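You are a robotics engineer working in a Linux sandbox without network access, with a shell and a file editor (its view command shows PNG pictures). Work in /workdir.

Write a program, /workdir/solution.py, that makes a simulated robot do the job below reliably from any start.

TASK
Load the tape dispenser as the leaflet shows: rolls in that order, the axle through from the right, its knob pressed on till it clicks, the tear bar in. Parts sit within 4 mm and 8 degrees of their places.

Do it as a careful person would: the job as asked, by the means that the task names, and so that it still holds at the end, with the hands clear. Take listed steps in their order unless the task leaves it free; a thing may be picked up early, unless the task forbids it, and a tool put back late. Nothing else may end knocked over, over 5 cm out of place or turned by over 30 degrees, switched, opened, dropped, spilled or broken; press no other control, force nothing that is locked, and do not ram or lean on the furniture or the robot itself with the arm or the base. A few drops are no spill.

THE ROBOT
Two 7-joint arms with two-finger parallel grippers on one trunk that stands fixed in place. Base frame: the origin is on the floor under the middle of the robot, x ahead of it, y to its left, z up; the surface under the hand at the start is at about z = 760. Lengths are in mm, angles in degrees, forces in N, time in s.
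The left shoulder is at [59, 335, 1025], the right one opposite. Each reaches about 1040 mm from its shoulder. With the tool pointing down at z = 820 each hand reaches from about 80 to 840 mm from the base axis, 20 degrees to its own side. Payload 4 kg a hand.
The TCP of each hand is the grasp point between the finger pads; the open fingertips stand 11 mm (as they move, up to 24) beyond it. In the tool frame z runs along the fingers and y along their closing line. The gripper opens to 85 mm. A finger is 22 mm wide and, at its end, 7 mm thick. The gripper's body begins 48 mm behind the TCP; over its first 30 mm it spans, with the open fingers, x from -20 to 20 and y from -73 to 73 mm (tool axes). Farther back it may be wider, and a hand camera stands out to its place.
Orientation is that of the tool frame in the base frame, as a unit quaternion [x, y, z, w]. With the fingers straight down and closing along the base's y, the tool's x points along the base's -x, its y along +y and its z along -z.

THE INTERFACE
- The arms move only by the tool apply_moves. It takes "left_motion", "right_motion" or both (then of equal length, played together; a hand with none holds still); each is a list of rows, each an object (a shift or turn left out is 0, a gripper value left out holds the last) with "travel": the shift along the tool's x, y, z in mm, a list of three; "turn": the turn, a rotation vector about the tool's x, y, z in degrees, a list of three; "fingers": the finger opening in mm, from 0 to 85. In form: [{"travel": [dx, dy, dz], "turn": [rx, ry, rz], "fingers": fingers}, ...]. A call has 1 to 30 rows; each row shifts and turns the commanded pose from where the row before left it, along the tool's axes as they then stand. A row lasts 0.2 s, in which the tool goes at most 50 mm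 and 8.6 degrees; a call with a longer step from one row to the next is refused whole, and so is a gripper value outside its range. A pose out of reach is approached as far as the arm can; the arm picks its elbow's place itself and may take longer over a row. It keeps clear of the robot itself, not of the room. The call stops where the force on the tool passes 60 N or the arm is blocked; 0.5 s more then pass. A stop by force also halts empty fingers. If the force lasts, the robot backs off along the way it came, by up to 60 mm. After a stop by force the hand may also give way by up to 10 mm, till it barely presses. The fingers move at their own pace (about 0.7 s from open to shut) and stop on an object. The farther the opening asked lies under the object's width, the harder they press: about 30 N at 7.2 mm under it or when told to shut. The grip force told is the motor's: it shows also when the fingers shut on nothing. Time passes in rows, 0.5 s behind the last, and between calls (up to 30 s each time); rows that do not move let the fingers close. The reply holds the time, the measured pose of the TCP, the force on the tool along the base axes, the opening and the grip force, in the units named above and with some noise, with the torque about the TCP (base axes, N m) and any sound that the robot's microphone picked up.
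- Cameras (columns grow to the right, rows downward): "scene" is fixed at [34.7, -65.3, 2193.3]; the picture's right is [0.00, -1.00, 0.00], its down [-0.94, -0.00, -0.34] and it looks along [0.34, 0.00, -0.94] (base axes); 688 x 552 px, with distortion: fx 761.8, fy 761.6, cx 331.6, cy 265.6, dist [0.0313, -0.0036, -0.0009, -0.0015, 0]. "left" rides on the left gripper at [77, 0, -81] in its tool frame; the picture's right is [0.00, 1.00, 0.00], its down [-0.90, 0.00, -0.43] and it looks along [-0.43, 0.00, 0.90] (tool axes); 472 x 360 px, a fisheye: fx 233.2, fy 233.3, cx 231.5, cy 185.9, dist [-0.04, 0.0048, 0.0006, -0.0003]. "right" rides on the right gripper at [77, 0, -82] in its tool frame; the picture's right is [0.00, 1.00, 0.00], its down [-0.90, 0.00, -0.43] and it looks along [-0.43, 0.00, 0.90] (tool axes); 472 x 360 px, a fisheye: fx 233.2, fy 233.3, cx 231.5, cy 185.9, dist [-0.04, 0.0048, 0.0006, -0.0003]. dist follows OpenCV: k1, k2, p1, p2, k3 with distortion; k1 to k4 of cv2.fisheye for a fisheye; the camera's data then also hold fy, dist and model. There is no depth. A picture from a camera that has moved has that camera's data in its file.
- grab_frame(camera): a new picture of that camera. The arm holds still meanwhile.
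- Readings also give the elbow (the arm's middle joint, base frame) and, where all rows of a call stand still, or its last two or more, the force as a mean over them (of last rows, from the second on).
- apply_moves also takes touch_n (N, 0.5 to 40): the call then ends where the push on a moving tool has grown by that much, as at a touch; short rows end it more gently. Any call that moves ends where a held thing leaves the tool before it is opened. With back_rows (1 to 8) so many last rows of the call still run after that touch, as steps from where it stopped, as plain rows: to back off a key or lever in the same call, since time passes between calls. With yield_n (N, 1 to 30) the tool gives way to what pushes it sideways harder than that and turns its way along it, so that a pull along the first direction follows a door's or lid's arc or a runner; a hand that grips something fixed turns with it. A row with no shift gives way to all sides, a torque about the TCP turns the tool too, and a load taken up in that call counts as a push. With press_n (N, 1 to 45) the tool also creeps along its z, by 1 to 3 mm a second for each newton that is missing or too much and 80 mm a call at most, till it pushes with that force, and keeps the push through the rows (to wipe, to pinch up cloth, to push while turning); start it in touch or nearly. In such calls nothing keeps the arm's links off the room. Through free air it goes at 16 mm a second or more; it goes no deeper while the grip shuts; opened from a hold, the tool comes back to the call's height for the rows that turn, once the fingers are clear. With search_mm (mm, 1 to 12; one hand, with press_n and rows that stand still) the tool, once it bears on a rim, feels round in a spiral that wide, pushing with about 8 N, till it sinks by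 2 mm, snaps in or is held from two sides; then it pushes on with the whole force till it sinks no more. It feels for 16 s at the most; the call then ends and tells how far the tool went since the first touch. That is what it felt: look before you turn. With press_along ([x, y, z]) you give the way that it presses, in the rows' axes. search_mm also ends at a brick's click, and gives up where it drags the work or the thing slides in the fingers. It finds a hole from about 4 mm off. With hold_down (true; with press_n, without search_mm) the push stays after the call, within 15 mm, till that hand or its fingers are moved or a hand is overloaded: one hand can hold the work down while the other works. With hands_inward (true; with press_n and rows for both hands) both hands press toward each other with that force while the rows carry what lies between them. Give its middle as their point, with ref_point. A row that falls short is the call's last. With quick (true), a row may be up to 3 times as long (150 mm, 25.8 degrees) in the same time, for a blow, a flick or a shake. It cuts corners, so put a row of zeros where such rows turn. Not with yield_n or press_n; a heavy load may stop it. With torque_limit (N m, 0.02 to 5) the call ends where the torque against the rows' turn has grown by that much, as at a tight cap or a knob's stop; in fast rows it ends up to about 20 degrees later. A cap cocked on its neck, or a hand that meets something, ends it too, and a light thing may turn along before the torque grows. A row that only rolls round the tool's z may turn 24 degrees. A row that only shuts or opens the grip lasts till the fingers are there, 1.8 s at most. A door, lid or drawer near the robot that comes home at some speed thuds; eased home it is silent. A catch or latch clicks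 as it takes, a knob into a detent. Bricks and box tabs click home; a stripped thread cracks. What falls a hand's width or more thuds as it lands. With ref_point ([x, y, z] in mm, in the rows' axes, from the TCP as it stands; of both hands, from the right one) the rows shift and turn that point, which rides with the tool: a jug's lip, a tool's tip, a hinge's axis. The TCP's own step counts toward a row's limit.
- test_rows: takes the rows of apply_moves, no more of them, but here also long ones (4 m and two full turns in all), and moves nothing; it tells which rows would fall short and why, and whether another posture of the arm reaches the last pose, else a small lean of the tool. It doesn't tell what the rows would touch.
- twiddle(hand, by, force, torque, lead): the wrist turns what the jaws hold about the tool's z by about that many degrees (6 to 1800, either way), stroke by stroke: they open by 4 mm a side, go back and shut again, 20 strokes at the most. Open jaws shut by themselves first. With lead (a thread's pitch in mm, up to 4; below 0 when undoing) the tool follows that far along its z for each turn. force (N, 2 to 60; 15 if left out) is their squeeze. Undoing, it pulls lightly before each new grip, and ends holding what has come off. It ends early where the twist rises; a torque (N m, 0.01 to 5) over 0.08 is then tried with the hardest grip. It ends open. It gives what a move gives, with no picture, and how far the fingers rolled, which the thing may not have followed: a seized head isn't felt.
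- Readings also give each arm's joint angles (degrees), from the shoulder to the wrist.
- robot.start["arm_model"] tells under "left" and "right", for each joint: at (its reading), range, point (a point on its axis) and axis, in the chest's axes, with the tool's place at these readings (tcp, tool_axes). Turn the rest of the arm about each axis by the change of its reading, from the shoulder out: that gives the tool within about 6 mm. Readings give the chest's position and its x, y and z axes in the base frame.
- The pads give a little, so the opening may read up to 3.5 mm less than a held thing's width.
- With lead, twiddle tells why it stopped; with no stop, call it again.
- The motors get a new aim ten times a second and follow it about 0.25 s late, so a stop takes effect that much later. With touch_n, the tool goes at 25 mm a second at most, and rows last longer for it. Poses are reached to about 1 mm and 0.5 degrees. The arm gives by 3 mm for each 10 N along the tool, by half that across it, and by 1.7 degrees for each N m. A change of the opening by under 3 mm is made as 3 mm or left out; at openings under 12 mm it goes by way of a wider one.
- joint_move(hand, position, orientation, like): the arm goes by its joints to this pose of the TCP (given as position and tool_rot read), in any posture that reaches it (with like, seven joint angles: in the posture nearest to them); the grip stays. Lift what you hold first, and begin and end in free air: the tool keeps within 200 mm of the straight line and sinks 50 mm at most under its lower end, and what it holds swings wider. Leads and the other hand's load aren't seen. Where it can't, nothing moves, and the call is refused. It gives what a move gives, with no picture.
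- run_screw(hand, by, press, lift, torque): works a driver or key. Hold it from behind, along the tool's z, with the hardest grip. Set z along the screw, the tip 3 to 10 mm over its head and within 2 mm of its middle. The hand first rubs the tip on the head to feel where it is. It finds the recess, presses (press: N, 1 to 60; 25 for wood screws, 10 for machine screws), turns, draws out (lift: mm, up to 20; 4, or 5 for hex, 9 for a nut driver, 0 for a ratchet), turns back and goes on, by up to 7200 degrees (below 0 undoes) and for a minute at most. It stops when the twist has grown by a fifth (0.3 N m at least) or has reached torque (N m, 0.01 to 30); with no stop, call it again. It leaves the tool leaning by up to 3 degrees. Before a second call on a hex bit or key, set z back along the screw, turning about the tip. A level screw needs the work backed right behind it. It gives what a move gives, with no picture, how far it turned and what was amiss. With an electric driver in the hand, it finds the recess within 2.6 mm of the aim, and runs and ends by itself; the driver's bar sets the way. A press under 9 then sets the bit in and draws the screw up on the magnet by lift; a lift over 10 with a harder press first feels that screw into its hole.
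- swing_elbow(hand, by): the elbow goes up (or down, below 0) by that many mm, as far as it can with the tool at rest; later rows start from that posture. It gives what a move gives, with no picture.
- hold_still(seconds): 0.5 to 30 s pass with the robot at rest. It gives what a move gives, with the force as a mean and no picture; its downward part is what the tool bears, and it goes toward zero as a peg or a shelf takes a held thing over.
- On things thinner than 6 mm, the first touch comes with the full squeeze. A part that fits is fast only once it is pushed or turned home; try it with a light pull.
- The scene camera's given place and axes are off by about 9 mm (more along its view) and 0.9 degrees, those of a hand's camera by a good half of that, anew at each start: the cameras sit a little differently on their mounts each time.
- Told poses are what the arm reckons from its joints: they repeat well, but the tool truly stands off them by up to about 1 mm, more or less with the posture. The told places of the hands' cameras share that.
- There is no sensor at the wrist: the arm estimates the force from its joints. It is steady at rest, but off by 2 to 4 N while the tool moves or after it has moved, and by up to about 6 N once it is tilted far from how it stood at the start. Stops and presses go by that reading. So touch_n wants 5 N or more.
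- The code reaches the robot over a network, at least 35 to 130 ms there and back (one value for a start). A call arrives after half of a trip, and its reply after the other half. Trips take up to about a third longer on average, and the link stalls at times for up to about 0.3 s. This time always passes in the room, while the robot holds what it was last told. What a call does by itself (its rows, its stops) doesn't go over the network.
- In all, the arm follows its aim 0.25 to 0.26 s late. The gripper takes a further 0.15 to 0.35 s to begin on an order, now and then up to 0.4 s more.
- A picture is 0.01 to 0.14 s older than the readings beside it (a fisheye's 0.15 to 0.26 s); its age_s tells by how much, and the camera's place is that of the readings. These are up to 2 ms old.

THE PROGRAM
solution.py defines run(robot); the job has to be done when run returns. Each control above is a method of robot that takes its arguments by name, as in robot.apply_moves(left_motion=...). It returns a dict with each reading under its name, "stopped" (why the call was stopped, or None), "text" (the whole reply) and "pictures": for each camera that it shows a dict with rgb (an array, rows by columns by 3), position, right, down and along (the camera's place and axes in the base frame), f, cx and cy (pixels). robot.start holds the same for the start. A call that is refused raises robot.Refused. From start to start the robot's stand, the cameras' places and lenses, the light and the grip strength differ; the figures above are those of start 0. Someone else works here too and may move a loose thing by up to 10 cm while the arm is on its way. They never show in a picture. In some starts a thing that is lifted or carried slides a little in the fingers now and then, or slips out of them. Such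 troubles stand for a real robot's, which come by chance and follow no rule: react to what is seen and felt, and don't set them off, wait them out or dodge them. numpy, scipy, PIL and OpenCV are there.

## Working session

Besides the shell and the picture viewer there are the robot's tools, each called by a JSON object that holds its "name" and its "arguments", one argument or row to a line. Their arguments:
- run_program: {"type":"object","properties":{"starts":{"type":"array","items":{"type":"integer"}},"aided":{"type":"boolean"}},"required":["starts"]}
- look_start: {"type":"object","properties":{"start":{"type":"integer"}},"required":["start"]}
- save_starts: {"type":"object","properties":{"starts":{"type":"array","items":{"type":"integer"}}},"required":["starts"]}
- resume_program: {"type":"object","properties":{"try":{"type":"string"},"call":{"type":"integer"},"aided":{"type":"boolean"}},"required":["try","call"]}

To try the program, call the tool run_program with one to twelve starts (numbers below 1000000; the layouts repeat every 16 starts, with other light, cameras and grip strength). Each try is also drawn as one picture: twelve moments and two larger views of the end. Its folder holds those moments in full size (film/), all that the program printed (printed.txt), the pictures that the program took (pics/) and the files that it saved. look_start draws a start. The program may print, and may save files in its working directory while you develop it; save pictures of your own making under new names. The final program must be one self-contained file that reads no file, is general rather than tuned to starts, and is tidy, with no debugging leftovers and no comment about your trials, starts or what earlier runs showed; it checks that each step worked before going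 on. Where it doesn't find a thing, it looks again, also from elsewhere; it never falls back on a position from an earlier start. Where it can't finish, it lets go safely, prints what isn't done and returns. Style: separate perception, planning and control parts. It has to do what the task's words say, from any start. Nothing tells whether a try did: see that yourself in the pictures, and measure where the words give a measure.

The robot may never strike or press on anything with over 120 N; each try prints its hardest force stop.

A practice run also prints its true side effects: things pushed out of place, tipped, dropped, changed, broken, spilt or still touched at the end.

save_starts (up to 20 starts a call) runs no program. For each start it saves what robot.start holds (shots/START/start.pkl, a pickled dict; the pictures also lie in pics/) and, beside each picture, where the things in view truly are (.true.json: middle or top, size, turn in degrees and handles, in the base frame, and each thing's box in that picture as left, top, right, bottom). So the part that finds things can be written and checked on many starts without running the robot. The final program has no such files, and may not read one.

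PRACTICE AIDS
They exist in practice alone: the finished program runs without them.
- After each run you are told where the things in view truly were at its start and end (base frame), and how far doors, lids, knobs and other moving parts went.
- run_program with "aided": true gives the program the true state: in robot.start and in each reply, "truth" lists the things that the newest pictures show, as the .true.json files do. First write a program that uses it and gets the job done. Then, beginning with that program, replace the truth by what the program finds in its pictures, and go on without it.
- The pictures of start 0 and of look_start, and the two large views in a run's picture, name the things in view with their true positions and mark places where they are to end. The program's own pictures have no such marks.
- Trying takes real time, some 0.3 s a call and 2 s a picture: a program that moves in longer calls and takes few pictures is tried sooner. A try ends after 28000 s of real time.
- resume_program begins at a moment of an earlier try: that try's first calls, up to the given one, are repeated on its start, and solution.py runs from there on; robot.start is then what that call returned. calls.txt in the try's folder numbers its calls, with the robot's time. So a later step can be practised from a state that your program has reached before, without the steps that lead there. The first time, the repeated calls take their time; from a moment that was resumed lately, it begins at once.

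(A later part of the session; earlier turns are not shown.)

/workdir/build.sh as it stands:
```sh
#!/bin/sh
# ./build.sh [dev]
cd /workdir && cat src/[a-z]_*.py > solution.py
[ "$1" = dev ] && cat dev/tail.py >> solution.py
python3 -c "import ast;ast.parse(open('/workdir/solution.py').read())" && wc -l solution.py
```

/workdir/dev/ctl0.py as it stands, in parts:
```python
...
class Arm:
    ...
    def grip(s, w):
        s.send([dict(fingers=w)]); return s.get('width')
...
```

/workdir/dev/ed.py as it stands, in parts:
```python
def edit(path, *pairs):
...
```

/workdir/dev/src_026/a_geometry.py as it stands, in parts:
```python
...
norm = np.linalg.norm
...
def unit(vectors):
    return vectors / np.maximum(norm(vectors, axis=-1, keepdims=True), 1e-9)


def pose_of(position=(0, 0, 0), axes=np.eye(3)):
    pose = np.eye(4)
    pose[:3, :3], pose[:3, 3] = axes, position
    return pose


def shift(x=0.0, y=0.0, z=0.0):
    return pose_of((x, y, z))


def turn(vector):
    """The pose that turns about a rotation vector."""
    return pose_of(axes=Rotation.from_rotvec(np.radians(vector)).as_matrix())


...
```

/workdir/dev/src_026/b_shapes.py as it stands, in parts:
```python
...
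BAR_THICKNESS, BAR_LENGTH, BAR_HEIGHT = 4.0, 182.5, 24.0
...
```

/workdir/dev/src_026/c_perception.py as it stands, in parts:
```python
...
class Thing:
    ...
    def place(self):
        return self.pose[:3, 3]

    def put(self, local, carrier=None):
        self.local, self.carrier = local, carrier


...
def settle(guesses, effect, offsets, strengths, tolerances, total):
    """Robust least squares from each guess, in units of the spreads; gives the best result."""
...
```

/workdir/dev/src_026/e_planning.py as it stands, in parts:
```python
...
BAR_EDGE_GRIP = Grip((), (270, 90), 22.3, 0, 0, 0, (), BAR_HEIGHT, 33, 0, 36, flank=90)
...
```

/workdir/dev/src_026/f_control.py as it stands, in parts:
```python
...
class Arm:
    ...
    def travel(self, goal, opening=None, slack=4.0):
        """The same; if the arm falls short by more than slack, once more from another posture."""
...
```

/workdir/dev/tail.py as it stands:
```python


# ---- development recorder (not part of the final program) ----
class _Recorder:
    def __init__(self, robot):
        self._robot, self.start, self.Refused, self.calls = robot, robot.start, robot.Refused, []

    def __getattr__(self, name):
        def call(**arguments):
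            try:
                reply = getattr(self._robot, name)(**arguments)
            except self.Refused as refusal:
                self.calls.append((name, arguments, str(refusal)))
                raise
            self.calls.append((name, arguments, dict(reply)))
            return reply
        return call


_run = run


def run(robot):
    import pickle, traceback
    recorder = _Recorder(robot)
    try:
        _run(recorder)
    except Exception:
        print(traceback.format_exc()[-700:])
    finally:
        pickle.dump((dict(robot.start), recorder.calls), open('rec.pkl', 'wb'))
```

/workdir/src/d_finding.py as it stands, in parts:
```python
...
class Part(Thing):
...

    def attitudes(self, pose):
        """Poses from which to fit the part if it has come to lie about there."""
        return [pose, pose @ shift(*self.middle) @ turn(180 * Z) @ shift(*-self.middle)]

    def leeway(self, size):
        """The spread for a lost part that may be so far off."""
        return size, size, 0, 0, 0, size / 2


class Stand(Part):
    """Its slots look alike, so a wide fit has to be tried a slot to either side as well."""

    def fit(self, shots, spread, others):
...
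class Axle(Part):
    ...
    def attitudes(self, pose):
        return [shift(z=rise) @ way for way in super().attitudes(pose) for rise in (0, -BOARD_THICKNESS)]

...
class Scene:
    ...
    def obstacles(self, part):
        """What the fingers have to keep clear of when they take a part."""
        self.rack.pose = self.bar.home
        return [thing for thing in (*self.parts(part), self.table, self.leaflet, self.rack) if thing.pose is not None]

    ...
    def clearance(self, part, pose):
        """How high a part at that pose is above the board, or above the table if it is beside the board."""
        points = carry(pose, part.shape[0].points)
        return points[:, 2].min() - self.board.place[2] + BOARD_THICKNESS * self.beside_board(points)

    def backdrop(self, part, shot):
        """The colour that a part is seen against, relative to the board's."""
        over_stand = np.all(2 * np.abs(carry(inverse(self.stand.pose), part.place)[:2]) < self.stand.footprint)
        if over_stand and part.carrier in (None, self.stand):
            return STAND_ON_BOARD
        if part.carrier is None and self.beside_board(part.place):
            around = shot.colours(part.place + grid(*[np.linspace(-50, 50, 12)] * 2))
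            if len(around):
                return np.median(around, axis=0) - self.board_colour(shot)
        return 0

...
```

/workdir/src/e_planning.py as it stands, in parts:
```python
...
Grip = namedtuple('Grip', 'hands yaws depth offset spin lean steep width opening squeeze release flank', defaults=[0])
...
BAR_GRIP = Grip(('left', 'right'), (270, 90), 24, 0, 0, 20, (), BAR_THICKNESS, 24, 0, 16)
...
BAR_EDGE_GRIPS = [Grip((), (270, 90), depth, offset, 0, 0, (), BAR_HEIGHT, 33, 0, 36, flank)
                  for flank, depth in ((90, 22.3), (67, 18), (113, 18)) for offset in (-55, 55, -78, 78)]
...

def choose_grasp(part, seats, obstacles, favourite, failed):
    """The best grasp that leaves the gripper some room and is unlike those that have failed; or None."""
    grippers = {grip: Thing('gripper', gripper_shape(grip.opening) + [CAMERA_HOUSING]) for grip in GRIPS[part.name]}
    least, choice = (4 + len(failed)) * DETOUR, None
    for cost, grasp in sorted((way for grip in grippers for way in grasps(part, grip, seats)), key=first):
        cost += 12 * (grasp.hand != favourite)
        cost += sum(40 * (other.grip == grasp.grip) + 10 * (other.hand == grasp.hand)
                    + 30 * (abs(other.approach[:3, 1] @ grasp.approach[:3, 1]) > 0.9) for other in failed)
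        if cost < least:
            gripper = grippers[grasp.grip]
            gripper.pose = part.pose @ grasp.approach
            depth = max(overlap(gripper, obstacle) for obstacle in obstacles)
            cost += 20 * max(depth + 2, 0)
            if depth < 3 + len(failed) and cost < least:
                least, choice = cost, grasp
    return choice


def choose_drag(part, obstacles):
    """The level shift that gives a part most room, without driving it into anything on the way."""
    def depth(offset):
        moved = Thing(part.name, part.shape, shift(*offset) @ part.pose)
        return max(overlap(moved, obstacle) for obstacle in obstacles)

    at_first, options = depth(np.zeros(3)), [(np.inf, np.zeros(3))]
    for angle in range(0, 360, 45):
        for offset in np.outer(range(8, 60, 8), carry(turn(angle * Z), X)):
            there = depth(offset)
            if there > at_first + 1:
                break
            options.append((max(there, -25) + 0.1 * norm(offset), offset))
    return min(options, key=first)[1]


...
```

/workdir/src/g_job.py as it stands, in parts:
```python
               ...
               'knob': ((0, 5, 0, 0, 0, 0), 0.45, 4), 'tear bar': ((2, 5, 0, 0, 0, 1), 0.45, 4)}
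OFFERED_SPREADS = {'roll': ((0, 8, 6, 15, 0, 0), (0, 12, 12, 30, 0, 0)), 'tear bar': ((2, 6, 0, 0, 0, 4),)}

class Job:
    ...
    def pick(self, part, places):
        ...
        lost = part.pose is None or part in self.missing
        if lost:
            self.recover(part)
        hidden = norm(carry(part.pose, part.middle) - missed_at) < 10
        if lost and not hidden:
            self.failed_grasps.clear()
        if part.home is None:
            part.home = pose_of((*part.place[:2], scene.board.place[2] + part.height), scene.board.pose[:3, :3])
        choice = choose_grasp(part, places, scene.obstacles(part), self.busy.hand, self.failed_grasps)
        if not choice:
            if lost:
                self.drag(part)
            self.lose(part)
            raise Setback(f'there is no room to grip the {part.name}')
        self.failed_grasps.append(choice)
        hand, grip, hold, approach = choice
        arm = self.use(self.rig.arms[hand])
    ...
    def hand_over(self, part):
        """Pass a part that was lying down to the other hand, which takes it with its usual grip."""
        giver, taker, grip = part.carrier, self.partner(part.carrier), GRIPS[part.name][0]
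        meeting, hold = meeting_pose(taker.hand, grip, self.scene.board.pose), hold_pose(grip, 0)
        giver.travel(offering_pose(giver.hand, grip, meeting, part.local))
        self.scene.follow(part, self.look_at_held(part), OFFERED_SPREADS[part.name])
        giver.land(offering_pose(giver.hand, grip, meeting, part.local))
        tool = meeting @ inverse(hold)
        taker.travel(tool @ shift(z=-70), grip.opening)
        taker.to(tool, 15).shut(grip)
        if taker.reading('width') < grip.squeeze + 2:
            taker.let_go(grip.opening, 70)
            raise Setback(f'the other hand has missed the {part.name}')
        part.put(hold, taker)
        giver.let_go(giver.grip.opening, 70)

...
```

```bash
cd /workdir && cat src/b_shapes.py src/f_control.py
```

```text
# ----------------------------------------------------------------------------------------------
# Shapes of the parts. In a part's own frame y runs along its length and z up.
# ----------------------------------------------------------------------------------------------

class Prism:
    """A convex polygon drawn out along one axis.

    Its tint weighs the step in log red, green and blue across its outline, from outside to
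    inside, so that a clear edge of this material gives 1 or more.
    """
    SPACING = 3.0

    def __init__(self, polygon, axis, low, high, tint):
        self.tint = tint
        along = np.eye(3)[axis]
        corners = np.insert(np.array(polygon, float), axis, 0.0, axis=1)
        following = np.roll(corners, -1, axis=0)
        sides = unit(np.cross(following - corners, along))
        sides *= np.sign(sides[0] @ (corners[0] - corners.mean(0)))
        self.faces = np.vstack([sides, -along, along])
        self.depths = np.r_[np.sum(sides * corners, axis=1), -low, high]

        count = len(corners)
        edges = [(corners[i] + level * along, following[i] + level * along, i, cap)
                 for level, cap in ((low, count), (high, count + 1)) for i in range(count)]
        self.flat = high - low < 1
        if not self.flat:
            edges += [(corners[i] + low * along, corners[i] + high * along, i, (i - 1) % count)
                      for i in range(count)]
        points, tangents, between = [], [], []
        for start, end, one, other in edges:
            pieces = max(3 if self.flat and count == 4 else 1, round(norm(end - start) / self.SPACING))
            points += [start + (end - start) * (k + 0.5) / pieces for k in range(pieces)]
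            tangents += [end - start] * pieces
            between += [(one, other)] * pieces
        self.points, self.between = np.array(points), np.array(between)
        self.tangents = unit(np.array(tangents))

    def outline(self, eye):
        """Points of the outline as seen from eye, with their tangents and outward directions."""
        facing = (self.faces @ eye > self.depths)[self.between]
        keep = facing[:, 0] != facing[:, 1]
        if self.flat:
            keep &= np.abs(unit(self.points - eye) @ self.faces[-1]) > 0.35
        points, tangents = self.points[keep], self.tangents[keep]
        outward = unit(np.cross(tangents, points - eye))
        outward *= np.sign(np.sum(outward * self.faces[self.between[keep]].sum(1), axis=1))[:, None]
        return points, tangents, outward

    def distance(self, eye, rays):
        """How far each ray from eye goes till it meets the prism; infinite if it misses."""
        slopes = rays @ self.faces.T
        slopes[np.abs(slopes) < 1e-9] = 1e-9
        crossings = (self.depths - self.faces @ eye) / slopes
        enters = np.where(slopes < 0, crossings, -np.inf).max(1)
        leaves = np.where(slopes > 0, crossings, np.inf).min(1)
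        return np.where((enters < leaves) & (leaves > 0), enters, np.inf)

    def depth(self, points):
        """How deep the deepest of the points lies in the prism; below 0 if all are outside."""
        return (self.depths - points @ self.faces.T).min(1).max()


def box(xs, ys, zs, tint):
    (x0, x1), (y0, y1) = xs, ys
    return Prism([(x0, y0), (x1, y0), (x1, y1), (x0, y1)], 2, *zs, tint)


def cylinder(diameter, ys, tint):
    angles = np.linspace(0, 2 * np.pi, 40, endpoint=False)
    return Prism(np.c_[np.cos(angles), np.sin(angles)] * diameter / 2, 1, *sorted(ys), tint)


DARK_WOOD = (1.5, -4.0, -1.5)
LIGHT_WOOD = (2.0, 3.0, 0.0)
AXLE_WOOD = (12.0, 0.0, -12.0)
PALE_WOOD = (2.0, 1.0, -1.0)
RED = (3.0, -3.0, 0.0)
METAL = (-5.0, 0.0, 6.0)
BLACK = (-1.5, -1.0, 0.0)
GREY = (2.0, 2.0, 2.0)
PRINT = (-0.5, -1.0, -1.0)
BOARD_COLOUR = np.array([0.17, 0.05, -0.22])
AXLE_COLOUR = np.array([-0.13, -0.3, -0.48])
KNOB_COLOUR = np.array([0.05, -0.9, -0.6])
PAPER_ON_BOARD = 0.3 - BOARD_COLOUR
STAND_ON_BOARD = np.array([-0.65, -0.85, -0.9])

ROLL_DIAMETER, ROLL_BORE, ROLL_WIDTH = 45.0, 32.0, 15.0
HEAD_DIAMETER, HEAD_LENGTH, SHAFT_LENGTH, PEG_LENGTH = 28.0, 24.0, 192.0, 11.0
KNOB_DIAMETER, KNOB_LENGTH, CHAMFER = 28.0, 22.0, 2.2
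BAR_THICKNESS, BAR_LENGTH, BAR_HEIGHT = 4.0, 182.5, 24.0
STAND_END, WALL_THICKNESS, WALL_TOP = 95.5, 12.0, 55.0
SLOT_COUNT, SLOT_PITCH = 7, 20.85
SLOT_YS = ((SLOT_COUNT - 1) / 2 - np.arange(SLOT_COUNT)) * SLOT_PITCH
HOLE_X, HOLE_Z = 13.0, 36.0
GROOVE_X, GROOVE_FLOOR, GROOVE_TOP = -32.4, 28.0, 46.7
GROOVE_DEPTH = GROOVE_TOP - GROOVE_FLOOR
SURFACE, BOARD_SIZE, BOARD_THICKNESS, CRADLE_HEIGHT = 760.0, (210.0, 800.0), 11.5, 24.8
PRINT_SCALE, LEAFLET_SLOPE, LEAFLET_GAP = 0.6, 60.0, 8.0
PAD_WIDTH, PAD_LENGTH = 22.0, 37.5

# The seats of the parts, in the stand's frame.
ROLL_SEATS = [shift(HOLE_X, y, HOLE_Z + 0.5) for y in SLOT_YS]
AXLE_SEAT = shift(HOLE_X, -STAND_END - HEAD_LENGTH / 2, HOLE_Z)
HEAD_TO_KNOB = HEAD_LENGTH / 2 + SHAFT_LENGTH + KNOB_LENGTH / 2
KNOB_SEAT = shift(y=HEAD_TO_KNOB) @ AXLE_SEAT
BAR_SEAT = shift(GROOVE_X, 0, GROOVE_FLOOR + BAR_HEIGHT / 2)


def plate(size, z, tint):
    across, along = np.divide(size, 2)
    return box((-across, across), (-along, along), (z - 0.01, z), tint)


def stand_shape():
    """Its origin lies under its middle, on the board; the groove is on the side of -x."""
    shape = [box((-42.8, 42.8), (-STAND_END, STAND_END), (1.3, 13.1), DARK_WOOD)]
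    front = [(-42.8, 13), (-42.8, 44), (-40.2, GROOVE_TOP), (-30, GROOVE_TOP), (-30, 13)]
    back = [(-30, 13), (-30, GROOVE_TOP), (-7.5, WALL_TOP), (28.5, WALL_TOP), (37.5, 46.5), (37.5, 13)]
    for low in (-STAND_END, STAND_END - WALL_THICKNESS):
        shape += [Prism(profile, 1, low, low + WALL_THICKNESS, DARK_WOOD) for profile in (front, back)]
    for y in (np.arange(SLOT_COUNT + 1) - SLOT_COUNT / 2) * SLOT_PITCH:
        shape.append(box((-2.7, 29.5), (y - 1.4, y + 1.4), (24, 24.01), LIGHT_WOOD))
    return shape


def roll_shape(tape, core):
    half = ROLL_WIDTH / 2
    return [cylinder(ROLL_DIAMETER, (-half, half), tape),
            cylinder(ROLL_BORE, (half, half + 0.01), core),
            cylinder(ROLL_BORE, (-half, -half - 0.01), core)]


def axle_shape():
    """Its origin is the middle of its head."""
    neck = HEAD_LENGTH / 2
    end = neck + SHAFT_LENGTH
    return [cylinder(HEAD_DIAMETER, (CHAMFER - neck, neck), AXLE_WOOD),
            cylinder(HEAD_DIAMETER - 2 * CHAMFER, (-neck, 2 * CHAMFER - neck), AXLE_WOOD),
            cylinder(18, (neck, end - 1), AXLE_WOOD),
            cylinder(10, (end - 1, end + PEG_LENGTH), AXLE_WOOD)]


def knob_shape():
    """Its bore opens toward -y."""
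    half = KNOB_LENGTH / 2
    return [cylinder(KNOB_DIAMETER, (-half, half - CHAMFER), RED),
            cylinder(KNOB_DIAMETER - 2 * CHAMFER, (half - 2 * CHAMFER, half), RED)]


def bar_shape():
    x, y, z = BAR_THICKNESS / 2, BAR_LENGTH / 2, BAR_HEIGHT / 2
    return [box((-x, x), (-y, y), (-z, z), METAL)]


def bar_top(length):
    return [plate((BAR_THICKNESS, length), BAR_HEIGHT / 2, METAL)]


def rack_shape():
    """The slotted block that the tear bar stands in, in the bar's frame."""
    return [box((-9, 9), (-49, 49), (-BAR_HEIGHT / 2, -3), None)]


def table_shape():
    """In the board's frame: the board and the table under it."""
    across, along = np.divide(BOARD_SIZE, 2)
    return [box((-across, across), (-along, along), (-50, 0), None),
            box((-across - 100, across + 250), (-along - 200, along + 200), (-50, -BOARD_THICKNESS), None)]


def leaflet_shape():
    """The sheet and the room behind it. Its origin is on its foot, under its picture from above."""
    return [box((0, 270), (-85, 335), (-250, 0), None)]


def fingertip(opening):
    """How far the fingertips stand beyond the TCP."""
    return float(np.interp(opening, (0, 28, 45, 60, 85), (24.3, 24, 22, 19, 10.7)))


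def gripper_shape(opening):
    """In the tool frame: both pads with their lighter flanks, and roughly what else hides the view."""
    tip, half = fingertip(opening), PAD_WIDTH / 2
    heel = tip - PAD_LENGTH
    shape = [box((-40, 40), (-45, 45), (-120, -60), None)]
    for side in (-1, 1):
        face, liner, back = side * (opening / 2 + np.array([0, 1.3, 6.2]))
        flank = [(liner, heel), (back, heel), (back, tip - 0.6), (liner, tip - 0.6)]
        shape += [box((-half, half), (face, liner), (heel, tip - 0.3), BLACK),
                  Prism(flank, 0, half + 0.2, half + 0.21, GREY),
                  box((-8, 8), (liner, back + side * 8), (heel - 8, tip - 5), None),
                  box((-20, 19), (face + side * 2, back + side * 42), (-80, heel - 6), None)]
    return shape



# ----------------------------------------------------------------------------------------------
# Control: the arms
# ----------------------------------------------------------------------------------------------

class Setback(Exception):
    """A step has not worked."""


class Rig:
    """Both arms and the robot's latest readings."""

    def __init__(self, robot):
        self.robot, self.readings = robot, robot.start
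        self.arms = {hand: Arm(self, hand) for hand in SIDES}

    def call(self, control, **arguments):
        try:
            reply = getattr(self.robot, control)(**arguments)
        except self.robot.Refused as refusal:
            raise Setback(f'{control} was refused: {refusal}') from None
        if 'left_position' in reply:
            self.readings = reply
        return reply

    def resume(self):
        """Plan on from where the tools are."""
        for arm in self.arms.values():
            arm.aim, arm.rows = arm.pose, []

    def move(self, **options):
        """Play the rows that the arms have queued; gives the reason if they were stopped."""
        busy = [arm for arm in self.arms.values() if arm.rows]
        count = max((len(arm.rows) for arm in busy), default=0)
        motions = {f'{arm.hand}_motion': arm.rows + [STILL] * (count - len(arm.rows)) for arm in busy}
        for arm in busy:
            arm.rows = []
        for start in range(0, count, 30):
            chunk = {name: rows[start:start + 30] for name, rows in motions.items()}
            stopped = self.call('apply_moves', **chunk, **options)['stopped']
            if stopped:
                self.resume()
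                return stopped
        return None

    def go(self):
        """Play the queued rows, which should meet nothing."""
        stopped = self.move()
        if stopped:
            raise Setback(stopped)

    def squeeze(self, force, rows):
        """Press the hands toward each other; true if something snapped home."""
        left, right = self.arms['left'], self.arms['right']
        middle = carry(inverse(right.pose), left.pose[:3, 3]) / 2
        reply = self.call('apply_moves', left_motion=[STILL] * rows, right_motion=[STILL] * rows,
                          press_n=force, hands_inward=True, ref_point=middle.tolist())
        self.resume()
        return 'snap' in str(reply.get('heard'))


STILL = {'travel': [0, 0, 0]}
MAX_DROOP = 50.0


class Arm:
    """One arm with its gripper and camera.

    aim is the tool pose that its queued rows lead to; it last shut its fingers with grip, at gripped_at.
    """

    def __init__(self, rig, hand):
        self.rig, self.hand = rig, hand
        self.aim, self.rows = self.pose, []
        self.grip = self.gripped_at = None
        self.mount = camera_mount(rig.readings['pictures'][hand], self.pose)

    def reading(self, name):
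        return self.rig.readings[f'{self.hand}_{name}']

    @property
    def pose(self):
        return pose_of(self.reading('position'), Rotation.from_quat(self.reading('tool_rot')).as_matrix())

    def shot(self, reply):
        return Shot(reply['pictures'][self.hand], self.mount, self.pose, self.reading('width'))

    def look(self):
        return self.shot(self.rig.call('grab_frame', camera=self.hand))

    def holds(self):
        return abs(self.reading('width') - self.grip.width) < 2.5

    def is_at(self, goal, slack=4.0):
        miss = step_between(self.pose, goal)
        return norm(miss[:3]) < slack and norm(miss[3:]) < slack / 2

    def to(self, goal, step=48.0):
        """Queue a straight move."""
        for pose in straight_way(self.hand, self.aim, goal, step):
            row = step_between(self.aim, pose)
            row = np.r_[row[:3].round(1), row[3:].round(2)]
            self.rows.append({'travel': row[:3].tolist(), 'turn': row[3:].tolist()})
            self.aim = self.aim @ twist(row)
        return self

    def fingers(self, opening):
        """Queue a row that only moves the fingers."""
        self.rows.append({'fingers': opening})
        return self

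    def go(self):
        self.rig.go()

    def land(self, goal):
        """Go straight to a goal in free air and rest there.

        The arm ignores the smallest changes of its aim, so the last row is made a sizeable one.
        """
        detour = shift(z=3) @ goal @ turn(1.5 * Z)
        self.to(detour).to(goal).rows.append(STILL)
        self.go()
        if self.is_at(goal):
            self.aim = self.pose

    def approach(self, goal, opening):
        """Go to a goal over the top of everything."""
        way = step_between(self.aim, goal)
        if norm(way[:2]) > 15 or norm(way[3:]) > 10:
            self.rise()
            if goal[2, 3] < CLEAR_HEIGHT - 1:
                self.to(raised(self.hand, goal, CLEAR_HEIGHT))
        if opening is not None and abs(self.reading('width') - opening) > 2:
            if not self.rows:
                self.to(shift(z=3) @ goal)
            self.rows[0]['fingers'] = opening
        self.land(goal)

    def travel(self, goal, opening=None, slack=4.0):
        """The same; if the arm falls short by more than slack, once more from another posture."""
        self.approach(goal, opening)
        if not self.is_at(goal, slack):
            self.to(raised(self.hand, self.pose, CLEAR_HEIGHT + 90)).go()
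            self.swing_to(raised(self.hand, straightened(self.hand, goal), CLEAR_HEIGHT + 70))
            self.approach(goal, opening)
        if not self.is_at(goal, slack):
            raise Setback(f'the {self.hand} arm does not reach')

    def rise(self):
        """Queue a move straight up to the clear height."""
        if self.aim[2, 3] < CLEAR_HEIGHT - 1:
            self.to(raised(self.hand, self.aim, CLEAR_HEIGHT), 35)
        return self

    def swing_to(self, goal):
        """Go to a high goal by the joints, into a posture that leaves room both ways."""
        self.rig.call('joint_move', hand=self.hand, position=goal[:3, 3].tolist(),
                      orientation=Rotation.from_matrix(goal[:3, :3]).as_quat().tolist(),
                      like=mid_posture(self.hand, goal))
        self.aim = self.pose

    def raise_elbow(self):
        """Going round in circles winds the elbow down, toward the joints' limits; this brings it back up."""
        if elbow_droop(self.hand, self.pose, self.reading('elbow')) > MAX_DROOP:
            self.rig.call('swing_elbow', hand=self.hand, by=250)
            self.aim = self.pose

    def feel(self, goal, force):
        """Go straight to a goal, but stop at a touch; gives how far short of it the tool is."""
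        self.to(goal, 5)
        self.rig.move(touch_n=force)
        return norm(self.pose[:3, 3] - goal[:3, 3])

    def search_down(self, force, width):
        """Feel round for an opening under what is held, and press it in."""
        self.rows = [STILL] * 2
        self.rig.move(press_n=force, search_mm=width, press_along=(-self.pose[2, :3]).tolist())
        self.rig.resume()

    def wipe(self, offset, force):
        """Shift the tool while it presses on what is under it."""
        self.rows = [STILL] * 4
        self.to(shift(*offset) @ self.aim, 4).rows.append(STILL)
        self.rig.move(press_n=force)
        self.rig.resume()

    def shut(self, grip):
        self.fingers(grip.squeeze).go()
        self.grip, self.gripped_at = grip, self.pose

    def let_go(self, opening, distance):
        """Open the fingers, draw them back and rest there."""
        self.fingers(opening).to(self.aim @ shift(z=-distance), 28).rows.append(STILL)
        self.go()

    def park(self):
        goal = parking_pose(self.hand, np.clip(coordinates(self.hand, self.aim)[6], 90, 270))
        if norm(goal[:3, 3] - self.aim[:3, 3]) > 5:
            self.rise().to(goal).go()
```

```bash
cd /workdir && cat dev/t64.py dev/t65.py dev/only.py dev/drop.py; diff -r dev/src_026 src | head -120
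```

```text
exec(open('/workdir/dev/rp.py').read())
for run in sys.argv[1:]:
  Ls=replay(run); home=[p['pose'] for p in Ls[12]['after']['parts'] if p['name']=='tear bar']
  if not home: home=[p['pose'] for L in Ls for p in L['after']['parts'] if p['name']=='tear bar']
  n=0
  for L in Ls:
    if not L['stack'].startswith('view<view_board<recover') or 'insert_bar' not in L['stack']: continue
    n+=1
    if n>14: break
    sc,s,by=rebuild(L,'before'); bar=sc.bar; bar.put(None); bar.home=home[0]
    t=time.time(); q,p=sc.seek_lost(bar,s); old=max([e[2] for e in L['events'] if e[0]=='fit' and e[1]=='tear bar'])
    print(run,L['i'],L['hand'][0],f'old {old:.2f} new {q:.2f}',None if p is None else (p[:3,3].round().astype(int).tolist(),round(np.degrees(np.arccos(abs(p[2,0]))))),f'{time.time()-t:.1f}s',end=' ')
    if q>0.55:
        bar.put(p); c=choose_grasp(bar,[sc.stand.pose@BAR_SEAT],sc.obstacles(bar),'right',[])
        print(c and (c.hand,c.grip.flank,c.grip.offset,round(tilt_of(p@c.approach))),end='')
    print()
exec(open('/workdir/dev/rp.py').read())
ims=[]
for run,idx in (('028_start49',(16,17,44)),('028_start42',(44,45,47))):
    Ls=replay(run)
    for i in idx: ims.append(overlay(Ls[i],'before',1.2))
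tile(ims,3)
Ls=replay('028_start49'); sc,s,by=rebuild(Ls[17],'before'); bar=sc.bar
bar.home=[p['pose'] for p in Ls[12]['after']['parts'] if p['name']=='tear bar'][0]
print(sc.stand.place,bar.place)
bar.put(shift(491,-64,773.5)@turn(90*Y))
for g in GRIPS['tear bar'][1:5]:
    for c,gr in sorted(grasps(bar,g,[sc.stand.pose@BAR_SEAT]),key=first)[:2]:
        G=Thing('g',gripper_shape(g.opening)+[CAMERA_HOUSING],bar.pose@gr.approach)
        print(g.offset,round(c),gr.hand,G.place.round(),{o.name:round(overlap(G,o),1) for o in sc.obstacles(bar) if overlap(G,o)>-3})


# ---- development: only some steps ----
KEEP = ('finding the stand', 'reading the order of the rolls', 'the tear bar', 'the spare rolls')
CHANCES['tear bar'] = 1.0
_steps = Job.steps
Job.steps = lambda job: [step for step in _steps(job) if step[0] in KEEP]


# ---- development: forced drops ----
CHANCES = {'roll': 0.2, 'axle': 0.6, 'knob': 0.8, 'tear bar': 0.3}
_Job, _move = Job, Rig.move


class Job(_Job):
    def __init__(self, robot):
        super().__init__(robot)
        self.rng = np.random.default_rng(int(abs(self.left.mount.place.sum() * 1e4)) % 100000)
        self.tested, self.rig.drop = set(), None

    def pick(self, part, places):
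        super().pick(part, places)
        if part not in self.tested and self.rng.random() < CHANCES[part.name]:
            self.rig.drop = part, self.rng.random()
        self.tested.add(part)


def move(rig, **options):
    if not getattr(rig, 'drop', None) or not rig.drop[0].carrier.rows:
        return _move(rig, **options)
    (part, share), rig.drop = rig.drop, None
    arm = part.carrier
    k = int(share * max(len(arm.rows) - 2, 1))
    arm.rows = [dict(row) for row in arm.rows[:k + 3]] + [STILL] * 4 + [{'fingers': arm.grip.squeeze}]
    arm.rows[k]['fingers'] = 70
    _move(rig)
    rig.resume()
    return f'DROPPED at row {k}'


Rig.move = move
diff -r dev/src_026/d_finding.py src/d_finding.py
226a227
> # One that falls on its rack lies on that, or leans on it.
228a230
> RACK_RESTS = [shift(z=-1) @ turn(90 * Y), *(shift(15 * side, 0, -5.5) @ turn(-67 * side * Y) for side in (-1, 1))]
430,431d431
<         if part is self.bar:
<             spots += [spot @ turn(90 * Y) for spot in self.spots_by_shape(LYING_BAR, [shot], yaws, -14)]
434c434,438
<             likely = [pose for pose in self.stand.pose @ BAR_RESTS if shot.overlooks(part.ends(pose), 0.6)]
---
>             lying = self.spots_by_shape(LYING_BAR, [shot], yaws, -10)
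>             poses += [spot @ turn(90 * Y) for spot in lying]
>             rests = [*(self.stand.pose @ BAR_RESTS), *(() if part.home is None else part.home @ RACK_RESTS)]
>             likely = [pose for pose in rests if shot.overlooks(part.ends(pose), 0.6)]
>             likely += [spot @ shift(y=y) @ turn(90 * Y) for spot in lying[:3] for y in (-15, 0, 15)]
diff -r dev/src_026/e_planning.py src/e_planning.py
29c29
< # A tear bar that lies flat is taken by its edges, and handed over.
---
> # A tear bar that lies flat or leans is taken by its edges, and handed over.
32c32,33
< BAR_EDGE_GRIP = Grip((), (270, 90), 22.3, 0, 0, 0, (), BAR_HEIGHT, 33, 0, 36, flank=90)
---
> BAR_EDGE_GRIPS = [Grip((), (270, 90), depth, offset, 0, 0, (), BAR_HEIGHT, 33, 0, 36, flank)
>                   for flank, depth in ((90, 22.3), (67, 18), (113, 18)) for offset in (-55, 55, -78, 78)]
35c36
<          'tear bar': (BAR_GRIP, *(BAR_EDGE_GRIP._replace(offset=offset) for offset in (-55, 55, -78, 78)))}
---
>          'tear bar': (BAR_GRIP, *BAR_EDGE_GRIPS)}
diff -r dev/src_026/g_job.py src/g_job.py
133,141c133,145
<         if part is not self.stand:
<             middle = carry(pose, part.middle)
<             shots = [self.view(self.nearest_arm(middle), middle, 190 + 5 * self.attempt, yaw, tilt)
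<                      for yaw, tilt in ((110, 0), (180, 30), (250, 0))]
<             quality, pose = self.scene.fit_lost(part, shots, [pose], part.attitudes(pose))
<             part.put(pose if quality >= 0.8 * part.enough else None)
<             if part is self.scene.knob and part.pose is not None:
<                 self.scene.turn_knob_round(shots)
<         return part.pose is not None
---
>         if part is self.stand:
>             return True
>         middle = carry(pose, part.middle)
>         shots = [self.view(self.nearest_arm(middle), middle, 190 + 5 * self.attempt, yaw, tilt)
>                  for yaw, tilt in ((110, 0), (180, 30), (250, 0))]
>         quality, pose = self.scene.fit_lost(part, shots, [pose], part.attitudes(pose))
>         if quality < 0.8 * part.enough:
>             part.put(None)
>             return False
>         part.put(shift(z=max(-self.scene.clearance(part, pose), 0)) @ pose)
>         if part is self.scene.knob:
>             self.scene.turn_knob_round(shots)
>         return True
209c213
<         if arm.feel(tool, 8) < (12 if endwise else 2.5):
---
>         if arm.feel(tool, 8) < (12 if endwise else 4 if grip.flank else 2.5):
```

```bash
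cd /workdir && sed -n 1,69p src/a_geometry.py | grep -n -A4 "def heading\|def upright" ; cat > /tmp/e1.py <<'EOF'
exec(open('/workdir/dev/ed.py').read())
edit('d_finding.py',
('''    def attitudes(self, pose):
        return [pose]

    def leeway(self, size):
        return size / 2, size, size, 0.5 * size, 2 * size * self.tumbles, size / 4
''','''    def attitudes(self, pose):
        return [pose] + [shift(z=4.5) @ pose @ turn(lean * Y) for lean in (-23, 23) if lies_flat(pose)]

    def leeway(self, size):
        if lies_flat(self.pose):
            return 0, size, size, size / 2, 0, 0
        return size / 2, size, size, size / 2, 2 * size * self.tumbles, size / 4


def lies_flat(pose):
    return abs(pose[2, 0]) > 0.9999
'''),
('''    def backdrop(self, part, shot):''',
'''    def settle(self, part, pose):
        """Put a fallen part at a pose, but not into the board.

        A tear bar that lies low is taken to lie flat: its slope is hard to see, and the same grip serves.
        """
        if part is self.bar and abs(pose[2, 0]) > 0.7 and pose[2, 3] < self.board.place[2] + 9:
            along = unit(pose[:3, 1] * (1, 1, 0))
            pose = pose_of((*pose[:2, 3], self.board.place[2]), np.c_[Z, along, np.cross(Z, along)])
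        part.put(pose)
        part.put(shift(z=max(-self.clearance(part, pose), 0)) @ pose)

    def backdrop(self, part, shot):'''))
edit('g_job.py',
('''        part.put(shift(z=max(-self.scene.clearance(part, pose), 0)) @ pose)
''','''        self.scene.settle(part, pose)
'''),
("'tear bar': ((2, 6, 0, 0, 0, 4),)}", "'tear bar': ((4, 6, 0, 0, 0, 4),)}"),
("taker.travel(tool @ shift(z=-70), grip.opening)", "taker.travel(tool @ shift(z=-70), max(grip.opening, 36))"),
("choice = choose_grasp(part, places, scene.obstacles(part), self.busy.hand, self.failed_grasps)",
 "choice = choose_grasp(part, places, scene.obstacles(part), self.busy.hand, self.failed_grasps, self.attempt)"))
edit('e_planning.py',
('''BAR_EDGE_GRIPS = [Grip((), (270, 90), depth, offset, 0, 0, (), BAR_HEIGHT, 33, 0, 36, flank)
                  for flank, depth in ((90, 22.3), (67, 18), (113, 18)) for offset in (-55, 55, -78, 78)]
''','''BAR_EDGE_GRIPS = [Grip((), (270, 90), 22.3, offset, 0, 0, (), BAR_HEIGHT, 33, 0, 36, 90) for offset in (-55, 55, -78, 78)]
'''),
('''def choose_grasp(part, seats, obstacles, favourite, failed):
    """The best grasp that leaves the gripper some room and is unlike those that have failed; or None."""
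''','''def choose_grasp(part, seats, obstacles, favourite, failed, setbacks):
    """The best grasp that leaves the gripper some room and is unlike those that have failed; or None.

    The gripper is slimmer than its model, so less room will do after each setback.
    """
'''),
("if depth < 3 + len(failed) and cost < least:", "if depth < 3 + setbacks and cost < least:"),
("options.append((max(there, -25) + 0.1 * norm(offset), offset))", "options.append((max(there, -15) - 0.1 * min(norm(offset), 40), offset))"),
)
EOF
python3 /tmp/e1.py && grep -n "BAR_EDGE_GRIPS =" src/e_planning.py | awk '{print length($0)}'
```

```text
62:def heading(pose):
63-    """How far a pose's x is turned about the vertical."""
64-    return np.degrees(np.arctan2(pose[1, 0], pose[0, 0]))
65-
66-
67:def upright(position, yaw=0.0):
68-    return shift(*position) @ turn(yaw * Z)
69-
125
```

```bash
cd /workdir && cat > /tmp/e2.py <<'EOF'
exec(open('/workdir/dev/ed.py').read())
edit('e_planning.py',
('''BAR_EDGE_GRIPS = [Grip((), (270, 90), 22.3, offset, 0, 0, (), BAR_HEIGHT, 33, 0, 36, 90) for offset in (-55, 55, -78, 78)]
''','''BAR_EDGE_GRIP = Grip((), (270, 90), 22.3, 0, 0, 0, (), BAR_HEIGHT, 33, 0, 36, flank=90)
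'''),
("'tear bar': (BAR_GRIP, *BAR_EDGE_GRIPS)}", "'tear bar': (BAR_GRIP, *(BAR_EDGE_GRIP._replace(offset=offset) for offset in (-55, 55, -78, 78)))}"),
("if depth < 3 + setbacks and cost < least:", "if depth < 3 + min(setbacks, 5) and cost < least:"))
EOF
python3 /tmp/e2.py && ./build.sh && sed -i "s/'right',\[\])/'right',[],0)/; s/bar.put(p); c=/sc.settle(bar,p); p=bar.pose; c=/" dev/t64.py && timeout 550 python3 dev/t64.py 028_start49 028_start42 027_start46 2>&1 | tail -45
```

```text
2042 solution.py
/workdir/dev/t64.py:12: RuntimeWarning: invalid value encountered in arccos
  print(run,L['i'],L['hand'][0],f'old {old:.2f} new {q:.2f}',None if p is None else (p[:3,3].round().astype(int).tolist(),round(np.degrees(np.arccos(abs(p[2,0]))))),f'{time.time()-t:.1f}s',end=' ')
028_start49 14 r old 0.74 new 0.69 ([491, -64, 774], 0) 3.1s None
028_start49 18 r old 0.74 new 0.64 ([491, -69, 774], 0) 3.4s None
028_start49 22 r old 0.75 new 0.64 ([485, -76, 774], 0) 3.2s None
028_start49 26 r old 0.71 new 0.63 ([486, -83, 774], 0) 3.6s None
028_start49 30 r old 0.71 new 0.61 ([487, -90, 774], 0) 4.2s None
Traceback (most recent call last):
  File "/workdir/dev/t64.py", line 12, in <module>
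    print(run,L['i'],L['hand'][0],f'old {old:.2f} new {q:.2f}',None if p is None else (p[:3,3].round().astype(int).tolist(),round(np.degrees(np.arccos(abs(p[2,0]))))),f'{time.time()-t:.1f}s',end=' ')
                                                                                                                            ~~~~~^^^^^^^^^^^^^^^^^^^^^^^^^^^^^^^^^^^^
ValueError: cannot convert float NaN to integer
```

```bash
cd /workdir && sed -i "s/np.arccos(abs(p\[2,0\]))/np.arccos(min(abs(p[2,0]),1))/" dev/t64.py && timeout 550 python3 dev/t64.py 028_start42 027_start46 2>&1 | tail -35; ./build.sh && sed 's/self.rig.drop = part, self.rng.random()/self.rig.drop = part, 0.15 + 0.5 * self.rng.random()/' dev/drop.py >> solution.py && cat dev/only.py dev/tail.py >> solution.py; python3 -c "import ast;ast.parse(open('solution.py').read())"
```

```text
028_start42 14 r old 0.42 new 0.64 ([622, -100, 774], 0) 4.5s ('left', 90, 78, 0)
028_start42 15 r old 0.42 new 0.67 ([622, -100, 774], 0) 3.2s ('left', 90, 78, 0)
028_start42 16 r old 0.39 new 0.73 ([622, -100, 774], 0) 4.3s ('left', 90, 78, 0)
028_start42 17 l old 0.62 new 0.62 ([622, -104, 776], 25) 4.6s ('left', 90, 78, 0)
028_start42 18 r old 0.41 new 0.70 ([622, -98, 774], 0) 4.5s ('left', 90, 78, 0)
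028_start42 19 l old 0.27 new 0.27 ([562, 47, 801], 90) 4.5s 
028_start42 20 r old 0.35 new 0.32 ([620, -172, 774], 0) 4.1s 
028_start42 21 r old 0.39 new 0.39 ([677, -79, 813], 90) 4.6s 
028_start42 22 r old 0.47 new 0.47 ([677, -43, 813], 90) 4.2s 
028_start42 23 r old 0.52 new 0.52 ([677, -87, 811], 90) 4.6s 
028_start42 24 l old 0.23 new 0.23 ([774, 79, 774], 0) 4.4s 
028_start42 25 r old 0.73 new 0.73 ([623, -68, 774], 0) 3.7s ('left', 90, 55, 0)
028_start42 29 l old 0.14 new 0.15 ([656, 304, 774], 0) 4.4s 
028_start42 30 r old 0.30 new 0.31 ([620, -187, 774], 0) 3.6s 
027_start46 57 r old 0.28 new 0.65 ([585, -201, 776], 37) 4.5s ('left', 90, 78, 0)
027_start46 58 r old 0.29 new 0.31 ([587, -201, 774], 0) 3.7s 
027_start46 59 r old 0.26 new 0.52 ([586, -199, 777], 43) 3.4s 
027_start46 60 l old 0.25 new 0.54 ([585, -202, 777], 40) 3.3s 
027_start46 61 r old 0.30 new 0.30 ([562, -364, 795], 90) 3.0s 
027_start46 62 l old 0.25 new 0.25 ([560, -25, 791], 90) 3.5s 
027_start46 63 r old 0.27 new 0.27 ([820, 55, 783], 90) 3.7s 
027_start46 64 r old 0.13 new 0.13 ([836, -145, 797], 90) 3.4s 
027_start46 65 r old 0.20 new 0.30 ([584, -203, 778], 24) 3.8s 
027_start46 66 l old 0.14 new 0.23 ([727, 87, 774], 0) 3.4s 
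027_start46 67 r old 0.20 new 0.19 ([701, -349, 774], 0) 4.1s 
027_start46 68 l old 0.16 new 0.16 ([844, -53, 780], 90) 3.2s 
027_start46 69 r old 0.67 new 0.68 ([585, -201, 776], 35) 3.8s ('left', 90, 78, 0)
027_start46 77 r old 0.55 new 0.58 ([585, -201, 776], 35) 3.6s ('left', 90, 78, 0)
2042 solution.py
```

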